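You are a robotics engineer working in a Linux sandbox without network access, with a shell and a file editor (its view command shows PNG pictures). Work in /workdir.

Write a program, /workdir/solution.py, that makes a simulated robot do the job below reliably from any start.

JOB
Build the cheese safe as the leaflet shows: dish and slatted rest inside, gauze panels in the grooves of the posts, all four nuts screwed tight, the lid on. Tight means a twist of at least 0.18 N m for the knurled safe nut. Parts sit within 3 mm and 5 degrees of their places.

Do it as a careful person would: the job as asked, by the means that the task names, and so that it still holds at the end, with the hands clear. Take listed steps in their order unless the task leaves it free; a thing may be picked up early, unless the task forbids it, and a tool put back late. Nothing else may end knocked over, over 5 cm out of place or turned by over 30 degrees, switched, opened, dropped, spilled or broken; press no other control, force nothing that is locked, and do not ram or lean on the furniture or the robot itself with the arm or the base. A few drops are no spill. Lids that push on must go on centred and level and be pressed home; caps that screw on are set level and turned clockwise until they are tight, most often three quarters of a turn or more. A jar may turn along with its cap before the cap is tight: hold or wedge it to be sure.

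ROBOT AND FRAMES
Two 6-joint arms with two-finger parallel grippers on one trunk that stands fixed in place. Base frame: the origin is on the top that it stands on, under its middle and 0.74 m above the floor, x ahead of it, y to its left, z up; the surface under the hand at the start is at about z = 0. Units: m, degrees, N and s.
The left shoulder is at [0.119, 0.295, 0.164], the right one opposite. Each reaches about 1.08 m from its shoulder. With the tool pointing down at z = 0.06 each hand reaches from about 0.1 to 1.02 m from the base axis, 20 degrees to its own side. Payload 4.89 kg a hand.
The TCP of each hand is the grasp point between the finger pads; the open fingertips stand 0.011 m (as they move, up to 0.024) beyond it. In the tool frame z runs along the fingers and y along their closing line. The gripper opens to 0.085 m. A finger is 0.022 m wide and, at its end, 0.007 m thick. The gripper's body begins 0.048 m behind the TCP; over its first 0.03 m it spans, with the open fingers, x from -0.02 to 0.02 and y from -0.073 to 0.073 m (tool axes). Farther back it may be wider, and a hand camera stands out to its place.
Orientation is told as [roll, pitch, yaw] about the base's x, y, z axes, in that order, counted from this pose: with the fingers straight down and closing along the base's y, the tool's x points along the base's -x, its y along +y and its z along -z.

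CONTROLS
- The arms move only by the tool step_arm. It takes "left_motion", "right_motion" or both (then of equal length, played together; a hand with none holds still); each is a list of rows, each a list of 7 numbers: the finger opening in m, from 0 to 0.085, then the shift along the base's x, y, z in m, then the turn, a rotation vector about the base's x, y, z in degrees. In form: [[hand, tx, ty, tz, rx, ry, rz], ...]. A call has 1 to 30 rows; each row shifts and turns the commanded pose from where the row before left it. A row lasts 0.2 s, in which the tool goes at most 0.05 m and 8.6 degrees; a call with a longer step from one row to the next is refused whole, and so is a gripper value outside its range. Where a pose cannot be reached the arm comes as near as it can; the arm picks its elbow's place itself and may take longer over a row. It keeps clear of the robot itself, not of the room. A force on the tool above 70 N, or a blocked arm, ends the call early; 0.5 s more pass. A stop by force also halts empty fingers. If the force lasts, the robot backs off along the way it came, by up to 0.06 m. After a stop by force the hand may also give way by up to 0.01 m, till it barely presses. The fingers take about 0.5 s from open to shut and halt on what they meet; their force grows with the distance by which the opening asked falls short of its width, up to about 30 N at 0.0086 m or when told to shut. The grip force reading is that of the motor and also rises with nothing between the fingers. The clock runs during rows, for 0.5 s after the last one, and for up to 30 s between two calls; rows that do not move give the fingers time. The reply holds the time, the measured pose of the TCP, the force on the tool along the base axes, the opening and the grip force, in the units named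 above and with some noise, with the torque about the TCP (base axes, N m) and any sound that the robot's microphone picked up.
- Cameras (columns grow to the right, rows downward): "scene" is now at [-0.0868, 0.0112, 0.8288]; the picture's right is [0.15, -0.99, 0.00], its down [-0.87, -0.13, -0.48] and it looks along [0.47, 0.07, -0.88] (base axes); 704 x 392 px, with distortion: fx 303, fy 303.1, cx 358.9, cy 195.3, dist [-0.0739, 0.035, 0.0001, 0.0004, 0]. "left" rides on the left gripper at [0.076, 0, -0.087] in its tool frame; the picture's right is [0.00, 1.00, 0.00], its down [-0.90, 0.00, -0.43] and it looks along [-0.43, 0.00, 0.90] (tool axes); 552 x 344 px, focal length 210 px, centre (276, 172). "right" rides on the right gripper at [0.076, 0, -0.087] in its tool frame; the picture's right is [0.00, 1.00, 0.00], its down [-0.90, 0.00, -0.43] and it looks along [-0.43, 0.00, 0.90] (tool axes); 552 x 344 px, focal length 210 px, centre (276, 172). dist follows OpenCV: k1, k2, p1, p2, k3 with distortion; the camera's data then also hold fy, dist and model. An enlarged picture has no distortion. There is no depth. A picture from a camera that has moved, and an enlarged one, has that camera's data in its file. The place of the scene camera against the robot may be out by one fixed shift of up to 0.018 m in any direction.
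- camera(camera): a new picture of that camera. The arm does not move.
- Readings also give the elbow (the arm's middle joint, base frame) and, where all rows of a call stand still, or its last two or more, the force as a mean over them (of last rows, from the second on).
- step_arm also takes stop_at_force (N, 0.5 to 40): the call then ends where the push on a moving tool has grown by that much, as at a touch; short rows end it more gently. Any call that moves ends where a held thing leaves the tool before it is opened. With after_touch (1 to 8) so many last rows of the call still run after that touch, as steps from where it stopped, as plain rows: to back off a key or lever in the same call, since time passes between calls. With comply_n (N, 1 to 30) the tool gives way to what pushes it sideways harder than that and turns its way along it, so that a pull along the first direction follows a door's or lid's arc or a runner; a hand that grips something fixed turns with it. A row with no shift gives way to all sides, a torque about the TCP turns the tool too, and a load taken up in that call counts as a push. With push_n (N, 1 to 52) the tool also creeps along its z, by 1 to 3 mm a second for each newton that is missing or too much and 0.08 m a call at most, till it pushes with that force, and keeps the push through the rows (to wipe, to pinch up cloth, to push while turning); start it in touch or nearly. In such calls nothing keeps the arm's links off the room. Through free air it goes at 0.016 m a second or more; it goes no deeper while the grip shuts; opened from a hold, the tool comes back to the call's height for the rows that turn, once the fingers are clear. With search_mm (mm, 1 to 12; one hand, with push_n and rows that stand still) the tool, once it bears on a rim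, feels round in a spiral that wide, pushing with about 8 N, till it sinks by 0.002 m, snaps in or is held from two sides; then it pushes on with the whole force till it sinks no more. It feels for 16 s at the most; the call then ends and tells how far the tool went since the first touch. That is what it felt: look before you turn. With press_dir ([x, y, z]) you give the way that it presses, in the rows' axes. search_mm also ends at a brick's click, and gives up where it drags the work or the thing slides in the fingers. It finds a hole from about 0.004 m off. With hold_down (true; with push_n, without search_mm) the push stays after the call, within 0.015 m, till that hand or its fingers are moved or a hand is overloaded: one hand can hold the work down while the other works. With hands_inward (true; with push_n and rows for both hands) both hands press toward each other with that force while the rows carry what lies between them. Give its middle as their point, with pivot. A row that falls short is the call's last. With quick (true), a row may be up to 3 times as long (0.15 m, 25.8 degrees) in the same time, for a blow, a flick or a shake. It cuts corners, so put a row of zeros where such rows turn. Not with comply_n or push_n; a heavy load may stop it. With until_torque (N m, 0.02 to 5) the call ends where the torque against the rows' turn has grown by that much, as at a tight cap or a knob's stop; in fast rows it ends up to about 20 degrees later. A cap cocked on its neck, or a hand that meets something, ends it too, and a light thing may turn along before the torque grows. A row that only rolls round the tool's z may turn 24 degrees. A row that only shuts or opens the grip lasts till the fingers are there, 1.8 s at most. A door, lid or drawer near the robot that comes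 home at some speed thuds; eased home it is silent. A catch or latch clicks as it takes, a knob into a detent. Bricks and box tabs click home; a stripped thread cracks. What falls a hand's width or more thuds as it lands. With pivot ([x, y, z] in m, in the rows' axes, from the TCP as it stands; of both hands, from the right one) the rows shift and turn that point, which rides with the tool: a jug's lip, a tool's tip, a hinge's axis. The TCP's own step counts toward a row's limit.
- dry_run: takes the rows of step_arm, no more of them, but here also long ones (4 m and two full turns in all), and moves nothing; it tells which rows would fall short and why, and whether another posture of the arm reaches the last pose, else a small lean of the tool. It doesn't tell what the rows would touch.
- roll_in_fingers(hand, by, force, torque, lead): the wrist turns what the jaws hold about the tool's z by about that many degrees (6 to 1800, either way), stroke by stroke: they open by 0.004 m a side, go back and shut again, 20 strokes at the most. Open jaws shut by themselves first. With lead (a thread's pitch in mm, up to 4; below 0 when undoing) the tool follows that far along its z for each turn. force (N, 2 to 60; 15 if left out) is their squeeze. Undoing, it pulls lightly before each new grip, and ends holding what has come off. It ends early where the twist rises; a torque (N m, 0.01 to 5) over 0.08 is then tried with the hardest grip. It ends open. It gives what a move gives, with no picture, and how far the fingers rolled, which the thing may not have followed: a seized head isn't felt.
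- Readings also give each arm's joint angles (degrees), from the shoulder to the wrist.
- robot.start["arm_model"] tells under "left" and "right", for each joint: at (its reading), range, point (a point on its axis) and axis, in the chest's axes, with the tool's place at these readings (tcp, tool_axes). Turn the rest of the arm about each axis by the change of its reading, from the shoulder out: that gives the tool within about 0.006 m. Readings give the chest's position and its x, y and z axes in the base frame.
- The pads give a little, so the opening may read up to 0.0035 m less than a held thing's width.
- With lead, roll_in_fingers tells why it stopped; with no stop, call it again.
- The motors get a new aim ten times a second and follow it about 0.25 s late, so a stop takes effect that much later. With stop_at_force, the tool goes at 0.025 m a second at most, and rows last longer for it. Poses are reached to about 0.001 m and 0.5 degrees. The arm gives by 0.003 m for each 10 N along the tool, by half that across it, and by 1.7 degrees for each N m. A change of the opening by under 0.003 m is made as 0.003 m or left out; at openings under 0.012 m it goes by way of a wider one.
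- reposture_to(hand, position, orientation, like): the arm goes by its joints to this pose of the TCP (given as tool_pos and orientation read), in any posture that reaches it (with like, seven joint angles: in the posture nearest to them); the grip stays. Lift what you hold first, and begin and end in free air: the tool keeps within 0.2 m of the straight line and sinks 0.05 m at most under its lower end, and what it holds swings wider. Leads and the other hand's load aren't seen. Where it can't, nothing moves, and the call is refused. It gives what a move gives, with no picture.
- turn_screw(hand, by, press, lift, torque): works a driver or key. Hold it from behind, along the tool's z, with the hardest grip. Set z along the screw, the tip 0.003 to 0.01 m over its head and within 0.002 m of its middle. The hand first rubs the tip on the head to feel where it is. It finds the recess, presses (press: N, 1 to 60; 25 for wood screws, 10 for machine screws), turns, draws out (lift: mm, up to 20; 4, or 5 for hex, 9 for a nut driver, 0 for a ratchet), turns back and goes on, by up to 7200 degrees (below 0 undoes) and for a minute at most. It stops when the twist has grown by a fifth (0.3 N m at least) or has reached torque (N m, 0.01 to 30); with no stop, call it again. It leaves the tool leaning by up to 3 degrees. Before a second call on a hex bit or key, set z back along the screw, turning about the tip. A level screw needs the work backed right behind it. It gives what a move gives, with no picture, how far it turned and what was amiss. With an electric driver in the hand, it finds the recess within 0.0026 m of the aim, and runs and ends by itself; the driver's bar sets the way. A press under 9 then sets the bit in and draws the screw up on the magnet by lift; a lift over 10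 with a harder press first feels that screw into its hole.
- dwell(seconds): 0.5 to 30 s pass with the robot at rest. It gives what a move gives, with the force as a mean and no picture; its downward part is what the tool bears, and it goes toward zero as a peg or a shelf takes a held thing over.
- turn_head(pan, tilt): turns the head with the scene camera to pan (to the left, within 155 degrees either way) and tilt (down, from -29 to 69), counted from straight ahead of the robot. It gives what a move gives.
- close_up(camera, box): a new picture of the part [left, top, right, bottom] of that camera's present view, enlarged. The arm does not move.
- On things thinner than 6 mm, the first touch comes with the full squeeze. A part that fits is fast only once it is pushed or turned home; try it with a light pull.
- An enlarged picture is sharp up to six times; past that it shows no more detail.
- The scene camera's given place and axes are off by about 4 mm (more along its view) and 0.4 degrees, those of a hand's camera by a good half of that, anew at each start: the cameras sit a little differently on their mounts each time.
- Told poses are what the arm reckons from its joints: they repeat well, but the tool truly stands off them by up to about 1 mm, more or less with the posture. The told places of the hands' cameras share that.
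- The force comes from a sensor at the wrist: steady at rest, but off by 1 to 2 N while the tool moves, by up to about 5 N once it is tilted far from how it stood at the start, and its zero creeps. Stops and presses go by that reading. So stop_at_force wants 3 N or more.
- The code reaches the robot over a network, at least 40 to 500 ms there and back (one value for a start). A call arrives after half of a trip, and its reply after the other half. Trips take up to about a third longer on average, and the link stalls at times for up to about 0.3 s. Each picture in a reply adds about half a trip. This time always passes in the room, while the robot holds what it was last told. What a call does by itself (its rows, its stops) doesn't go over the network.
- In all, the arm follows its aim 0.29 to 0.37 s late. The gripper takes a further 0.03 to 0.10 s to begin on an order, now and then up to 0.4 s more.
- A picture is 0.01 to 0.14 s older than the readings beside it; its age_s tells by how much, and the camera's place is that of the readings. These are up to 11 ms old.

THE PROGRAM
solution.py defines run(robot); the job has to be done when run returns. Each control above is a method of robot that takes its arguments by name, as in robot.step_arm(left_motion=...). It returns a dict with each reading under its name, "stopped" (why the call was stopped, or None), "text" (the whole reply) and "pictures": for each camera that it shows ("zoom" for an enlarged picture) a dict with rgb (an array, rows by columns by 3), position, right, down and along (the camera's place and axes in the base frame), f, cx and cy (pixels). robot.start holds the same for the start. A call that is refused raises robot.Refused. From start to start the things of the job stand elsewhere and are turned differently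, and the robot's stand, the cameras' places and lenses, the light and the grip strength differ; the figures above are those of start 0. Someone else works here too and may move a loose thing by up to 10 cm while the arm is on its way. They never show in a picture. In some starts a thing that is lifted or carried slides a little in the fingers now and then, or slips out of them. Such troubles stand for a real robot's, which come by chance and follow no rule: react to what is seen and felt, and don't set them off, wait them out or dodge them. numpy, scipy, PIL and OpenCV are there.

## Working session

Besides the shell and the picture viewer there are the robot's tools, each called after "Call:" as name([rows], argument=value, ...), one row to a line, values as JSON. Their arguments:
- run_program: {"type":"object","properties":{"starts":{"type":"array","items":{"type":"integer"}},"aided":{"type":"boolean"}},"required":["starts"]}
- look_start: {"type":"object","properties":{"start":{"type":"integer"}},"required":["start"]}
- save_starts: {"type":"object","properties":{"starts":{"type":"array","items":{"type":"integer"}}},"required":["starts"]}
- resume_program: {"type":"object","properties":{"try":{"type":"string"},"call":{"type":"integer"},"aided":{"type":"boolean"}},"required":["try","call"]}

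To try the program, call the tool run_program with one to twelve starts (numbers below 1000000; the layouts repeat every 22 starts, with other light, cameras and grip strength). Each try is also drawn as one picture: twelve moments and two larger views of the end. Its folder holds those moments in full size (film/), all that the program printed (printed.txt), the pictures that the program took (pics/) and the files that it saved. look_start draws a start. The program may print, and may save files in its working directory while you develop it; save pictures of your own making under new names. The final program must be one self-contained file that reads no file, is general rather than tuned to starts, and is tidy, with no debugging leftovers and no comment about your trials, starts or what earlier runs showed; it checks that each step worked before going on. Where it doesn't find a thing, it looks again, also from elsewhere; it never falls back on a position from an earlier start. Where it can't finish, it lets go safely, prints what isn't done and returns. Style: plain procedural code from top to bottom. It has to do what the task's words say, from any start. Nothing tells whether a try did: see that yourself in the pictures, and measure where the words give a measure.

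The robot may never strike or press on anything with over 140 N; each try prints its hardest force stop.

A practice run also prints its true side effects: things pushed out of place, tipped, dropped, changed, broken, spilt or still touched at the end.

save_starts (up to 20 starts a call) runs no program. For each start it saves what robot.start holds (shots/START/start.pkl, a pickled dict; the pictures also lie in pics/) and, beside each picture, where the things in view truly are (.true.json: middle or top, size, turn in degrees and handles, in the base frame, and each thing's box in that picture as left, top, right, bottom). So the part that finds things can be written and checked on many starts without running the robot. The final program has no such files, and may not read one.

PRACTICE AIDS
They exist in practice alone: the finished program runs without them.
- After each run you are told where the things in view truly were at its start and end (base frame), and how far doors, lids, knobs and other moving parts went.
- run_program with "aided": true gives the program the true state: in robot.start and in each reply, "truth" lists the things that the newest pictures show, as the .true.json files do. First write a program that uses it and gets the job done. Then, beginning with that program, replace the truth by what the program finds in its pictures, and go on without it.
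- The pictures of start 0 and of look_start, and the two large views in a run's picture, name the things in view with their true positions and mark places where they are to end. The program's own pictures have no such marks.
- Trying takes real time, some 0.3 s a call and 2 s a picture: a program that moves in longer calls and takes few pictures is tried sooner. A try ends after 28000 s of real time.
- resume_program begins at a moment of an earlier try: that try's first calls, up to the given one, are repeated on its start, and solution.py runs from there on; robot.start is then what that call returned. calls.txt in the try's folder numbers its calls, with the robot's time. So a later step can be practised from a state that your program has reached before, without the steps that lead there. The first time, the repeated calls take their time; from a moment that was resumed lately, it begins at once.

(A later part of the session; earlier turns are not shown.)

```bash
cd /workdir && cat src/a_head.py src/b_shapes.py
```

```text
"""Builds the cheese safe: dish, rest, posts, panels, top frame, nuts and lid, in the leaflet's order.

Every part is found and measured with the hand cameras by fitting its known edges to the pictures.
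Poses are 4 x 4 matrices in the base frame; lengths are in metres and angles in degrees.
"""
import heapq
import itertools

import cv2
import numpy as np
from scipy.spatial.transform import Rotation

HANDS = ("left", "right")
OTHER = {"left": "right", "right": "left"}
SIDE = {"left": 1.0, "right": -1.0}
X, Y, Z = np.eye(3)
DOWN = np.diag([-1.0, 1.0, -1.0])
OPEN = 0.085

# The state of the job: the robot, its last readings, and the things as they were last seen.
now = {}
things = {}


class Trouble(Exception):
    """A step could not be done."""


class Stuck(Trouble):
    """No hand can take a part as it lies."""


# ---------------------------------------------------------------- poses

def unit(v):
    v = np.asarray(v, float)
    return v / np.maximum(np.linalg.norm(v, axis=-1, keepdims=True), 1e-12)


def turn(vector):
    return Rotation.from_rotvec(np.asarray(vector, float), degrees=True).as_matrix()


def turn_vector(R):
    return Rotation.from_matrix(R).as_rotvec(degrees=True)


def pose(position=(0, 0, 0), R=None, yaw=0.0):
    T = np.eye(4)
    T[:3, :3] = turn(yaw * Z) if R is None else R
    T[:3, 3] = position
    return T


def inverse(T):
    return pose(-T[:3, :3].T @ T[:3, 3], T[:3, :3].T)


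def apply(T, points):
    return np.asarray(points, float) @ T[:3, :3].T + T[:3, 3]


def shifted(T, by):
    return pose(T[:3, 3] + by, T[:3, :3])


def raised(T, by):
    return shifted(T, by * Z)


def wrap(angle, period=360.0):
    return (angle + period / 2) % period - period / 2


def yaw_of(T):
    return np.degrees(np.arctan2(T[1, 0], T[0, 0]))


def tilt_of(T):
    return np.degrees(np.arccos(np.clip(T[2, 2], -1, 1)))


def swing(a, b):
    """The shortest turn that takes the direction a to b."""
    axis = np.cross(a, b)
    if np.linalg.norm(axis) < 1e-9:
        axis = np.cross(a, Y if abs(a[1]) < 0.9 else X)
    return turn(unit(axis) * np.degrees(np.arctan2(np.linalg.norm(np.cross(a, b)), np.dot(a, b))))


def pointing(yaw, lean=0.0):
    """Tool axes for fingers down; a positive lean moves the wrist away from the camera's side."""
    return turn(yaw * Z) @ turn(lean * Y) @ DOWN


def apart(A, B):
    """The distance and the angle between two poses."""
    return np.linalg.norm(A[:3, 3] - B[:3, 3]), np.linalg.norm(turn_vector(A[:3, :3] @ B[:3, :3].T))


# ---------------------------------------------------------------- the parts of the kit
# A part's origin is the middle of its underside. Its solids are boxes and upright cylinders; its
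# edges are what the cameras fit: straight lines, level rings, and the outlines of round barrels.

BASE_TOP, SEAT, ROD_TOP = 0.020, 0.015, 0.159
CORNERS = [(0.095, 0.062), (-0.095, 0.062), (-0.095, -0.062), (0.095, -0.062)]
POST_H, PANEL_H, FRAME_H, NUT_H, DISH_H, REST_H = 0.116, 0.109, 0.012, 0.017, 0.019, 0.044
LID_PLUG, TRAY_TOP = 0.009, 0.008
PITCH, NUT_REST, STROKE, TWISTS = 0.001, 0.0053, 310.0, (0.28, 0.28, 0.25, 0.22, 0.21)
PANELS, ROUND = ("long", "short"), ("dish", "nut")


def box(x, y, hx, hy, z0, z1):
    return [x, y, (z0 + z1) / 2, hx, hy, (z1 - z0) / 2, 0]


def cylinder(x, y, radius, z0, z1):
    return [x, y, (z0 + z1) / 2, radius, radius, (z1 - z0) / 2, 1]


def outline(points):
    return [(points[i - 1], points[i]) for i in range(len(points))]


def rectangle(x, y, hx, hy, z):
    return outline([(x + a * hx, y + b * hy, z) for a, b in ((1, 1), (-1, 1), (-1, -1), (1, -1))])


def box_edges(x, y, hx, hy, z0, z1):
    uprights = [((x + a * hx, y + b * hy, z0), (x + a * hx, y + b * hy, z1)) for a in (-1, 1) for b in (-1, 1)]
    return rectangle(x, y, hx, hy, z0) + rectangle(x, y, hx, hy, z1) + uprights


def skin(solids, count=160):
    """Points scattered over the faces of these solids."""
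    chance = np.random.default_rng(0)
    solids = np.array(solids, float)
    areas = solids[:, [4, 3, 3]] * solids[:, [5, 5, 4]] * (1, 1, 3)
    which, axis = np.divmod(chance.choice(areas.size, count, p=areas.ravel() / areas.sum()), 3)
    local = chance.uniform(-0.8, 0.8, (count, 3))
    local[np.arange(count), axis] = chance.choice((-1, 1), count)
    is_round = solids[which, 6] > 0
    local[is_round, :2] = unit(local[is_round, :2]) * np.where(axis[is_round] == 2, 0.65, 1.0)[:, None]
    return solids[which, :3] + local * solids[which, 3:6]


def shape(solids, lines=(), rings=(), barrels=(), spacing=0.003, colour=None, painted=None):
    points, tangents = [np.zeros((0, 3))], [np.zeros((0, 3))]
    for a, b in lines:
        a, b = np.array(a), np.array(b)
        length = np.linalg.norm(b - a)
        count = int(np.clip(length / spacing, 3, 24))
        margin = min(0.0015 / length, 0.3)
        points.append(a + np.linspace(margin, 1 - margin, count)[:, None] * (b - a))
        tangents.append(np.tile(unit(b - a), (count, 1)))
    for x, y, radius, z in rings:
        a = np.linspace(0, 2 * np.pi, int(np.clip(2 * np.pi * radius / spacing, 16, 48)), endpoint=False)
        points.append(np.c_[x + radius * np.cos(a), y + radius * np.sin(a), 0 * a + z])
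        tangents.append(np.c_[-np.sin(a), np.cos(a), 0 * a])
    return {"solids": np.array(solids, float), "points": np.vstack(points), "tangents": np.vstack(tangents),
            "barrels": list(barrels), "colour": colour, "faces": skin(painted or solids)}


def merged(parts):
    """One shape of several parts that stand square to each other; the first of them gives its colour."""
    solids, points, tangents, barrels, faces = [], [], [], [], []
    for kind, T in parts:
        model = SHAPES[kind]
        sizes = model["solids"][:, [4, 3, 5, 6] if abs(T[0, 1]) > 0.7 else [3, 4, 5, 6]]
        solids.append(np.c_[apply(T, model["solids"][:, :3]), sizes])
        points.append(apply(T, model["points"]))
        tangents.append(model["tangents"] @ T[:3, :3].T)
        barrels += [(x + T[0, 3], y + T[1, 3], r, z0 + T[2, 3], z1 + T[2, 3]) for x, y, r, z0, z1 in model["barrels"]]
        if model["colour"] == SHAPES[parts[0][0]]["colour"]:
            faces.append(apply(T, model["faces"]))
    return {"solids": np.vstack(solids), "points": np.vstack(points), "tangents": np.vstack(tangents),
            "barrels": barrels, "colour": SHAPES[parts[0][0]]["colour"], "faces": np.vstack(faces)}


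def base_shape():
    lines = rectangle(0, 0, 0.1148, 0.0818, BASE_TOP - 0.0003)
    for x, y in CORNERS:
        lines += rectangle(x, y, 0.0126, 0.0126, BASE_TOP)
    for x in (-0.068, 0.068):
        lines += rectangle(x, 0, 0.0055, 0.0446, BASE_TOP)
    rods = [cylinder(x, y, 0.003, SEAT, ROD_TOP) for x, y in CORNERS]
    plate = [box(0, 0, 0.115, 0.082, 0, BASE_TOP)]
    return shape(plate + rods, lines, [(0, 0, 0.0216, BASE_TOP)], [(x, y, 0.003, 0.10, 0.153) for x, y in CORNERS],
                 spacing=0.004, colour="wood", painted=plate)


def dish_shape():
    rim = [cylinder(0.0196 * np.cos(a), 0.0196 * np.sin(a), 0.0008, DISH_H - 0.0005, DISH_H) for a in np.arange(24) * np.pi / 12]
    return shape([cylinder(0, 0, 0.021, 0, DISH_H)], rings=[(0, 0, 0.0208, DISH_H - 0.0003), (0, 0, 0.0177, DISH_H), (0, 0, 0.0205, 0.001)],
                 barrels=[(0, 0, 0.021, 0.003, 0.016)], spacing=0.002, colour="white", painted=rim)


def rest_shape():
    solids, lines = [], []
    for y in (0, -0.036, 0.036):
        solids.append(box(0, y, 0.078, 0.009, 0.036, REST_H))
        lines += box_edges(0, y, 0.0778, 0.0089, 0.0362, REST_H - 0.0002)
    for x in (-0.068, 0.068):
        solids.append(box(x, 0, 0.005, 0.044, 0, 0.036))
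        lines += box_edges(x, 0, 0.0049, 0.0438, 0.0002, 0.0358)
    return shape(solids, lines, spacing=0.004, colour="wood")


def post_shape():
    """The grooves face along +x and +y."""
    w, g, d = 0.0118, 0.0035, 0.007
    plan = [(-w, -w), (w, -w), (w, -g), (d, -g), (d, g), (w, g), (w, w), (g, w), (g, d), (-g, d), (-g, w), (-w, w)]
    lines = outline([(x, y, POST_H - 0.0003) for x, y in plan])
    lines += [(a, b) for a, b in outline([(x, y, 0.0003) for x, y in plan]) if w in np.abs(np.add(a, b) / 2)]
    lines += [((x, y, 0.002), (x, y, POST_H - 0.002)) for x, y in plan if w in (abs(x), abs(y))]
    return shape([box(0, 0, 0.012, 0.012, 0, POST_H)], lines, [(0, 0, 0.0036, POST_H)], spacing=0.0015, colour="wood")


def panel_shape(length):
    h, stile, rail = length / 2, 0.016, 0.014
    lines = box_edges(0, 0, h - 0.0002, 0.003, 0.0002, PANEL_H - 0.0002)
    for y in (-0.003, 0.003):
        lines += outline([(h - stile, y, rail), (stile - h, y, rail), (stile - h, y, PANEL_H - rail), (h - stile, y, PANEL_H - rail)])
    bars = [box(s * (h - stile / 2), 0, stile / 2, 0.003, 0, PANEL_H) for s in (-1, 1)]
    bars += [box(0, 0, h, 0.003, z, z + rail) for z in (0, PANEL_H - rail)]
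    return shape([box(0, 0, h, 0.003, 0, PANEL_H)], lines, colour="green", painted=bars)


def stile_shape():
    """The end of a panel, from its lower corner; the panel lies along -x."""
    lines = [((0, y, z), (0, y, z + 0.03)) for y in (-0.003, 0.003) for z in (0.002, 0.032)]
    lines += [((-0.0005, -0.004, 0.0005), (-0.0005, 0.004, 0.0005))]
    return shape([box(-0.008, 0, 0.008, 0.003, 0, PANEL_H)], lines, spacing=0.0008)


def frame_shape():
    solids = [box(0, y, 0.113, 0.0175, 0, FRAME_H) for y in (-0.0625, 0.0625)]
    solids += [box(x, 0, 0.019, 0.045, 0, FRAME_H) for x in (-0.094, 0.094)]
    lines = box_edges(0, 0, 0.1128, 0.0798, 0.0002, FRAME_H - 0.0002) + box_edges(0, 0, 0.075, 0.045, 0, FRAME_H)
    return shape(solids, lines, [(x, y, 0.0036, FRAME_H) for x, y in CORNERS], spacing=0.004, colour="wood")


def nut_shape():
    rings = [(0.0124, NUT_H), (0.0131, 0.0159), (0.0131, 0.0055), (0.0085, 0), (0.0043, NUT_H), (0.0043, 0)]
    nut = shape([cylinder(0, 0, 0.0133, 0.005, NUT_H), cylinder(0, 0, 0.0085, 0, 0.005)], rings=[(0, 0, *ring) for ring in rings],
                barrels=[(0, 0, 0.0134, 0.0065, 0.015), (0, 0, 0.0085, 0.0008, 0.0035)], spacing=0.0015, colour="brass")
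    nut["knurls"] = [(0.0134 * np.cos(a), 0.0134 * np.sin(a), z) for a in np.arange(16) * np.pi / 8 for z in (0.009, 0.013)]
    return nut


def lid_shape():
    plate, plug = box(0, 0, 0.081, 0.051, LID_PLUG, 0.014), box(0, 0, 0.074, 0.044, 0, LID_PLUG)
    knob = [cylinder(0, 0, 0.013, 0.028, 0.044), cylinder(0, 0, 0.008, 0.014, 0.028)]
    return shape([plate, plug] + knob, box_edges(0, 0, 0.0808, 0.0508, LID_PLUG + 0.0002, 0.0138), [(0, 0, 0.011, 0.014)],
                 [(0, 0, 0.013, 0.030, 0.040)], spacing=0.004, colour="green", painted=[plate])


SHAPES = {
    "base": base_shape(), "dish": dish_shape(), "rest": rest_shape(), "post": post_shape(), "long": panel_shape(0.175),
    "short": panel_shape(0.109), "frame": frame_shape(), "nut": nut_shape(), "lid": lid_shape(), "stile": stile_shape(),
    "tray": shape([box(0, 0, 0.14, 0.135, 0, TRAY_TOP)]),
    "leaflet": shape([box(0.025 * k, 0, 0.0125, 0.22, 0, 0.036 * (k + 1)) for k in range(8)]),
    "beyond": shape([box(x + 0.25, y - 0.6, 0.25, 0.6, -0.1, 0.155) for x, y in ((0, 0.25), (0.015, 0.32), (0.04, 0.41), (0.075, 0.6))]),
    "table": shape([box(0.35, 0, 0.6, 1.0, -0.1, 0)]),
    "mast": shape([cylinder(0, 0, 0.075, 0, 0.9)]),
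}

# The parts that are the same when they are turned over, and that turn.
OVERTURNS = {"post": pose(POST_H * Z, turn(180 * unit(X + Y))), "long": pose(PANEL_H * Z, turn(180 * X)),
             "short": pose(PANEL_H * Z, turn(180 * X)), "frame": pose(FRAME_H * Z, turn(180 * X))}
NUT_TURNED_OVER = pose((NUT_H + 0.005) * Z, turn(180 * X))

# How the panels and posts stand in their rack.
RACK = [("long", pose((x, 0, TRAY_TOP), yaw=90)) for x in (0.045, 0.11)]
RACK += [("short", pose((-0.025, y, TRAY_TOP), yaw=90)) for y in (-0.069, 0.069)]
RACK += [("post", pose((-0.105, y, TRAY_TOP), yaw=90)) for y in (-0.099, -0.033, 0.033, 0.099)]
SHAPES["rack"] = merged(RACK)


def note(name, kind, T):
    things[name] = {"kind": kind, "pose": T}
```

```bash
cd /workdir && cat src/c_arm.py
```

```text
# ---------------------------------------------------------------- the arms' shape and clearance

WRIST, OFFSET, UPPER, FORE, SHOULDER_Z = 0.2423, 0.134, 0.425, 0.392, 0.164
ROLL_LIMIT, MARGIN = 171.0, 0.016
BRUSHED, LEEWAYS = ("post", "long", "short", "mast", "cloth"), (0.0, 0.004, 0.009)
WATCH = {"left": (70, 60), "right": (-48, -60)}


def tip_reach(width):
    """How far the fingertips stand beyond the TCP at this opening."""
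    return 0.0244 - 0.0572 * (1 - np.sqrt(1 - (width / 0.1144 - 0.087) ** 2))


def posture(hand, T):
    """Where the arm's joints stand for this tool pose, or None when it is out of reach."""
    side, foot = SIDE[hand], now["foot"][hand]
    wrist = T[:3, 3] - WRIST * T[:3, 2]
    span = np.hypot(*(wrist - foot)[:2])
    if span < OFFSET + 0.012:
        return None
    pan = np.arctan2(wrist[1] - foot[1], wrist[0] - foot[0]) + side * np.arcsin(OFFSET / span)
    out, across = np.array([np.cos(pan), np.sin(pan), 0]), np.array([-np.sin(pan), np.cos(pan), 0])
    link = np.cross(T[:3, 2], across)
    if np.linalg.norm(link) < 0.3:
        return None
    link = unit(link)
    heel = wrist - 0.1 * link
    r, h = (heel - foot) @ out, heel[2] - SHOULDER_Z
    reach = np.hypot(r, h)
    if not 0.15 < reach < 0.80:
        return None
    lift = np.arctan2(h, r) + np.arccos((UPPER ** 2 + reach ** 2 - FORE ** 2) / (2 * UPPER * reach))
    if not -15 < np.degrees(lift) < 170:
        return None
    shoulder = foot + SHOULDER_Z * Z
    return {"pan": np.degrees(pan), "inward": -side * across, "shoulder": shoulder, "wrist": wrist, "heel": heel,
            "elbow": shoulder + UPPER * (np.cos(lift) * out + np.sin(lift) * Z),
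            "roll": np.degrees(np.arctan2(-link @ T[:3, 1], -link @ T[:3, 0]))}


def beads(a, b, radius, count):
    """Spheres in a row, each as x, y, z and radius."""
    return np.c_[np.linspace(a, b, count), np.full(count, radius)]


def hand_spheres(width):
    tip, w = tip_reach(width), width / 2
    spheres = [beads((0, 0, -0.24), (0, 0, -0.12), 0.041, 6), beads((0, -0.02, -0.085), (0, 0.02, -0.085), 0.026, 3),
               beads((0, -0.008, -0.066), (0, 0.008, -0.066), 0.02, 2), beads((-0.045, 0, -0.103), (0.08, 0, -0.1), 0.021, 6)]
    for s in (-1, 1):
        for x in (-0.0075, 0, 0.0075):
            spheres.append(beads((x, s * (w + 0.0035), tip - 0.0035), (x, s * (w + 0.0035), tip - 0.009), 0.0037, 2))
        for x in (-0.005, 0.005):
            spheres.append(beads((x, s * (w + 0.0063), tip - 0.012), (x, s * (w + 0.0063), tip - 0.04), 0.0068, 5))
            spheres.append(beads((x, s * (w + 0.018), tip - 0.052), (x, s * (0.054 + 0.1 * w), -0.058 - 0.5 * w), 0.013, 4))
    return np.vstack(spheres)


def moved(T, spheres):
    return np.c_[apply(T, spheres[:, :3]), spheres[:, 3]]


def arm_spheres(p):
    """The shoulder with the upper arm, and the rest of the arm up to the wrist."""
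    s, e, n = p["shoulder"], p["elbow"], p["inward"]
    upper = [beads(s, s + 0.155 * n, 0.062, 7), beads(s + 0.138 * n, e + 0.138 * n, 0.052, 12),
             beads(s - 0.12 * Z, s - 0.04 * Z, 0.072, 3)]
    lower = [beads(e + 0.15 * n, e, 0.062, 4), beads(e, p["heel"] - 0.127 * n, 0.043, 12),
             beads(p["heel"] - 0.15 * n, p["heel"], 0.044, 5), beads(p["heel"], p["wrist"], 0.046, 4)]
    return np.vstack(upper), np.vstack(lower)


def part_spheres(kind):
    """Spheres that fill a part's solids."""
    spheres = []
    for solid in SHAPES[kind]["solids"]:
        radius = min(solid[3:6].min(), 0.012)
        half = solid[3:6] - radius
        axes = [np.linspace(-h, h, int(np.ceil(2 * h / 0.016)) + 1) for h in half]
        grid = np.stack(np.meshgrid(*axes), -1).reshape(-1, 3)
        if solid[6]:
            grid[:, :2] *= np.minimum(half[0] / (np.hypot(grid[:, :1], grid[:, 1:2]) + 1e-9), 1)
        spheres.append(np.c_[grid + solid[:3], np.full(len(grid), radius)])
    return np.vstack(spheres)


def sphere_gap(a, b):
    return (np.linalg.norm(a[:, None, :3] - b[None, :, :3], axis=2) - a[:, 3:] - b[:, 3]).min()


def placed(solids, T):
    """Solids at a pose: their axes, middles, half sizes, and which of them are round."""
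    return np.tile(T[:3, :3], (len(solids), 1, 1)), apply(T, solids[:, :3]), solids[:, 3:6], solids[:, 6] > 0


def joined(each):
    return [np.concatenate(column) for column in zip(placed(np.zeros((0, 7)), np.eye(4)), *each)]


def solids_of(names, leeway=0.0):
    """The solids of these things; those that may be brushed are made smaller by the leeway."""
    parts = [(things[name]["kind"], things[name]["pose"]) for name in names]
    return joined([placed(SHAPES[kind]["solids"] - (kind in BRUSHED) * leeway * np.array([0, 0, 0, 1, 1, 1, 0]), T) for kind, T in parts])


def solid_gap(spheres, solids):
    axes, middle, half, is_round = solids
    if not len(middle):
        return 1.0
    local = np.abs((spheres[None, :, :3] - middle[:, None]) @ axes)
    local[is_round, :, 0] = np.hypot(local[is_round, :, 0], local[is_round, :, 1])
    local[is_round, :, 1] = -1
    out = local - half[:, None]
    return (np.linalg.norm(np.maximum(out, 0), axis=2) + np.minimum(out.max(2), 0) - spheres[:, 3]).min()


def clearance(hand, poses, width=None, ignore=(), load=True):
    """The least gap between the arm, with what it holds, and everything else, over these poses."""
    held = now["held"][hand]
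    solids = solids_of([n for n in things if n not in [*ignore, *(h and h["name"] for h in now["held"].values())]], now["leeway"])
    mine = hand_spheres(now["width"][hand] if width is None else width)
    cargo = moved(held["pose"], part_spheres(things[held["name"]]["kind"])) if held and load else np.zeros((0, 4))
    other = OTHER[hand]
    others = moved(tool(other), hand_spheres(OPEN))
    if posture(other, tool(other)):
        others = np.vstack([others, *arm_spheres(posture(other, tool(other)))])
    least = 1.0
    for T in poses:
        p = posture(hand, T)
        if p is None or abs(p["roll"]) > ROLL_LIMIT:
            return -1.0
        upper, lower = arm_spheres(p)
        end = moved(T, np.vstack([mine, cargo]))
        everything = np.vstack([upper[:-3], lower, end])
        least = min(least, solid_gap(everything, solids), sphere_gap(end, upper) - 0.005,
                    sphere_gap(everything, others) - 0.02)
        if least < -0.02:
            break
    return least


# ---------------------------------------------------------------- moving

def take_in(reply):
    if "left_tool_pos" in reply:
        now["reply"] = reply
        for hand, held in now["held"].items():
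            if held:
                things[held["name"]]["pose"] = tool(hand) @ held["pose"]
    return reply


def tool(hand):
    reply = now["reply"]
    R = Rotation.from_euler("xyz", reply[hand + "_orientation"], degrees=True).as_matrix()
    return pose(reply[hand + "_tool_pos"], R @ DOWN)


def opening(hand):
    return now["reply"][hand + "_grip_width"]


def force(hand):
    return np.array(now["reply"][hand + "_force"])


def is_holding(hand):
    held = now["held"][hand]
    return held is not None and abs(opening(hand) + 0.0008 - held["width"]) < 0.0035


def rows_for(hand, poses):
    """The rows that take the tool through these poses, from where it stands."""
    return [[now["grip"][hand], *(B[:3, 3] - A[:3, 3]).tolist(), *turn_vector(B[:3, :3] @ A[:3, :3].T).tolist()]
            for A, B in zip([tool(hand)] + poses, poses)]


def send(hand, poses, still=2, **options):
    """Plays the poses as rows. Returns False when the call was stopped."""
    rows = rows_for(hand, poses) + [[now["grip"][hand], 0, 0, 0, 0, 0, 0]] * still
    for first in range(0, len(rows), 30):
        stopped = take_in(now["robot"].step_arm(**{hand + "_motion": rows[first:first + 30]}, **options))["stopped"]
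        if now["held"][hand] and not is_holding(hand):
            name, now["held"][hand] = now["held"][hand]["name"], None
            log("SLIP", name, state(hand), stopped and stopped[:60], now["reply"].get("sound"))
            raise Trouble("the %s slipped out of the fingers" % name)
        if stopped:
            log("STOP", stopped[:90] if "as was asked" in stopped else "HARD " + stopped, state(hand), now["reply"].get("sound") or "")
            return False
    return True


def paced(curve, step, angle, ease=True):
    """Poses along a curve on 0 to 1, at most this far apart, with a soft start and end."""
    marks = np.linspace(0, 1, 13)
    probes = [curve(t) for t in marks]
    cost = [max(d / step, a / angle, 1e-9) for d, a in (apart(A, B) for A, B in zip(probes, probes[1:]))]
    total = np.r_[0, np.cumsum(cost)]
    count = int(np.ceil(total[-1]))
    weights = [0.5] + [1.0] * (count - 1) + [0.5] if ease and total[-1] > 0.5 else [1.0] * count
    return [curve(t) for t in np.interp(np.cumsum(weights) / sum(weights) * total[-1], total, marks)]


def line(A, B, step=0.04, angle=7.5, ease=True):
    spin = turn_vector(B[:3, :3] @ A[:3, :3].T)
    return paced(lambda t: pose(A[:3, 3] + t * (B[:3, 3] - A[:3, 3]), turn(t * spin) @ A[:3, :3]), step, angle, ease)


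def arc(hand, A, B):
    """The way from A to B round the arm's foot, turning the hand the way that its last joint allows."""
    foot, ends = now["foot"][hand], []
    for T in (A, B):
        p = posture(hand, T)
        if p is None:
            return None
        upright = swing(T[:3, 2], -Z) @ T[:3, :3] @ DOWN
        guess = p["pan"] + p["roll"]
        yaw = guess + wrap(yaw_of(upright) - guess)
        x, y, _ = p["wrist"] - foot
        ends.append(np.r_[np.hypot(x, y), np.arctan2(y, x), T[2, 3], yaw, turn_vector(turn(-yaw * Z) @ T[:3, :3] @ DOWN)])

    def curve(t):
        v = ends[0] + t * (ends[1] - ends[0])
        R = turn(v[3] * Z) @ turn(v[4:]) @ DOWN
        place = foot + v[0] * np.array([np.cos(v[1]), np.sin(v[1]), 0]) + WRIST * R[:, 2]
        return pose((place[0], place[1], v[2]), R)
    return paced(curve, 0.045, 8.2)


def shortfall(hand, way, ends, enough):
    """By how much a way misses its margin; near a cramped end the margin is no wider than the room there."""
    worst, least = 0.0, min([0.009] + [room - 0.002 for _, room in ends])
    halves = [pose((P[:3, 3] + Q[:3, 3]) / 2, turn(turn_vector(Q[:3, :3] @ P[:3, :3].T) / 2) @ P[:3, :3]) for P, Q in zip(way, way[1:])]
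    for T in way[::-1] + halves:
        margin = min([MARGIN] + [room - 0.002 + 0.25 * np.hypot(*(T - end)[:2, 3]) for end, room in ends])
        room = clearance(hand, [T])
        worst = max(worst, margin - room if room > least else 1.0)
        if worst > enough:
            break
    return worst


def route(hand, goal, start=None):
    """The lowest clear way to the goal: up, across and down. None when there is none."""
    start = tool(hand) if start is None else start
    if clearance(hand, [goal]) < 0:
        return None
    ends = [(T, clearance(hand, [T]) - now["leeway"]) for T in (start, goal)]
    low = min(start[2, 3], goal[2, 3])
    heights = [(start[2, 3], goal[2, 3])] + [(max(z, start[2, 3]), max(z, goal[2, 3])) for z in np.arange(low + 0.04, 0.5, 0.04)]
    best = (MARGIN, None)
    for za, zb in heights:
        A, B = raised(start, za - start[2, 3]), raised(goal, zb - goal[2, 3])
        across = arc(hand, A, B)
        if across is not None:
            way = (line(start, A) if za > start[2, 3] else []) + across + (line(B, goal) if zb > goal[2, 3] else [])
            best = min(best, (shortfall(hand, [start] + way, ends, best[0]), way), key=lambda b: b[0])
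            if best[0] <= 0:
                break
    return best[1]


def detour(hand, goal):
    """A way to the goal through a pose in the open, for where there is no plain one. None when there is none."""
    for pan, (reach, height) in itertools.product((0, -25, 25), ((0.42, 0.3), (0.34, 0.16))):
        between = pose(now["foot"][hand] + turn(pan * Z) @ (reach, -SIDE[hand] * OFFSET, height), pointing(pan))
        second = route(hand, goal, between)
        first = second and route(hand, between)
        if first:
            return first + second
    return None


def is_taken(hand, way):
    """Whether the robot itself would take this way to its end."""
    way = way[::-1][::len(way) // 28 + 1][::-1]
    return "fall short" not in now["robot"].dry_run(**{hand + "_motion": rows_for(hand, way)})["text"]


def give_leeway():
    """Lets the arms pass closer to things from now on. Returns False when they may come no closer."""
    before, now["leeway"] = now["leeway"], min((leeway for leeway in LEEWAYS if leeway > now["leeway"]), default=LEEWAYS[-1])
    log("LEEWAY", now["leeway"])
    return now["leeway"] > before


def travel(hand, goal, way=None):
    way = way or route(hand, goal) or detour(hand, goal)
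    while way is None:
        if not give_leeway():
            raise Trouble("the %s arm has no clear way" % hand)
        way = route(hand, goal) or detour(hand, goal)
    arrived = send(hand, way)
    distance, angle = apart(tool(hand), goal)
    if not arrived or distance > 0.006 or angle > 2.5:
        raise Trouble("the %s arm did not arrive" % hand)


def creep(hand, goal, step=0.001, limit=4.0):
    """Moves in a straight line. Returns False where the tool touched something on the way."""
    return send(hand, line(tool(hand), goal, step, 1.0, ease=False), stop_at_force=limit)


def lift_clear(hand):
    """Raises the hand, and what it holds, straight up until it is free of everything."""
    heights = np.arange(0.035, 0.2, 0.02)
    rise = next((h for h in heights if clearance(hand, [raised(tool(hand), h)]) > 0.002), heights[0])
    creep(hand, raised(tool(hand), rise), 0.005, 15.0)


def straighten(hand):
    """Brings an arm that stands with its shoulder or elbow turned over into the posture that all ways are planned for."""
    for pan, reach, height in itertools.product((0, 25, -25, 50), (0.36, 0.26), (0.42, 0.5)):
        p = posture(hand, tool(hand))
        if p and np.linalg.norm(p["elbow"] - now["reply"][hand + "_elbow"]) < 0.1:
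            return
        place = now["foot"][hand] + turn(pan * Z) @ (reach, -SIDE[hand] * OFFSET, height)
        like = [-SIDE[hand] * pan, 0, 0, 90, 90, 90, -SIDE[hand] * pan]
        try:
            take_in(now["robot"].reposture_to(hand=hand, position=place.tolist(), orientation=[0, 0, 0], like=like))
        except now["robot"].Refused:
            continue
    raise Trouble("the %s arm stands turned over" % hand)


def site():
    """The free ground between the trays, where both arms reach all of the safe."""
    return np.array([0.41, (things["rack"]["pose"][1, 3] + things["tray"]["pose"][1, 3]) / 2, 0])


def park(hand):
    """Takes an arm out of the other's way; where it can, so that its camera watches the site from the side."""
    goals = [viewpoint(site() + 0.15 * Z, 0.44, yaw, 52) for yaw in WATCH[hand]]
    goals += [pose((0.5, site()[1] + SIDE[hand] * aside, 0.37), DOWN) for aside in (0.4, 0.35, 0.3, 0.25, 0.2, 0.15)]
    for goal in goals:
        way = clearance(hand, [goal]) > 0.015 and route(hand, goal)
        if way and is_taken(hand, way):
            return travel(hand, goal, way)


def work_with(hand):
    if now["working"] != hand:
        park(OTHER[hand])
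        now["working"] = hand


def set_grip(hand, width):
    now["grip"][hand] = float(np.clip(width, 0, OPEN))
    send(hand, [], still=1)
    now["width"][hand] = opening(hand)


def begin(robot):
    things.clear()
    SHAPES["safe"] = SHAPES["base"]
    now.clear()
    now.update(robot=robot, reply=robot.start, held=dict.fromkeys(HANDS), grip=dict.fromkeys(HANDS, OPEN),
               width=dict.fromkeys(HANDS, OPEN), mount={hand: np.eye(4) for hand in HANDS}, built={}, working=None, leeway=0.0)
    now["first seen"] = {}
    chest = np.array(robot.start["chest position"]) * (1, 1, 0)
    now["foot"] = {hand: chest + robot.start["arm_model"][hand]["point"][0] for hand in HANDS}
    note("mast", "mast", pose(chest - 0.02 * X))
    note("table", "table", np.eye(4))
```

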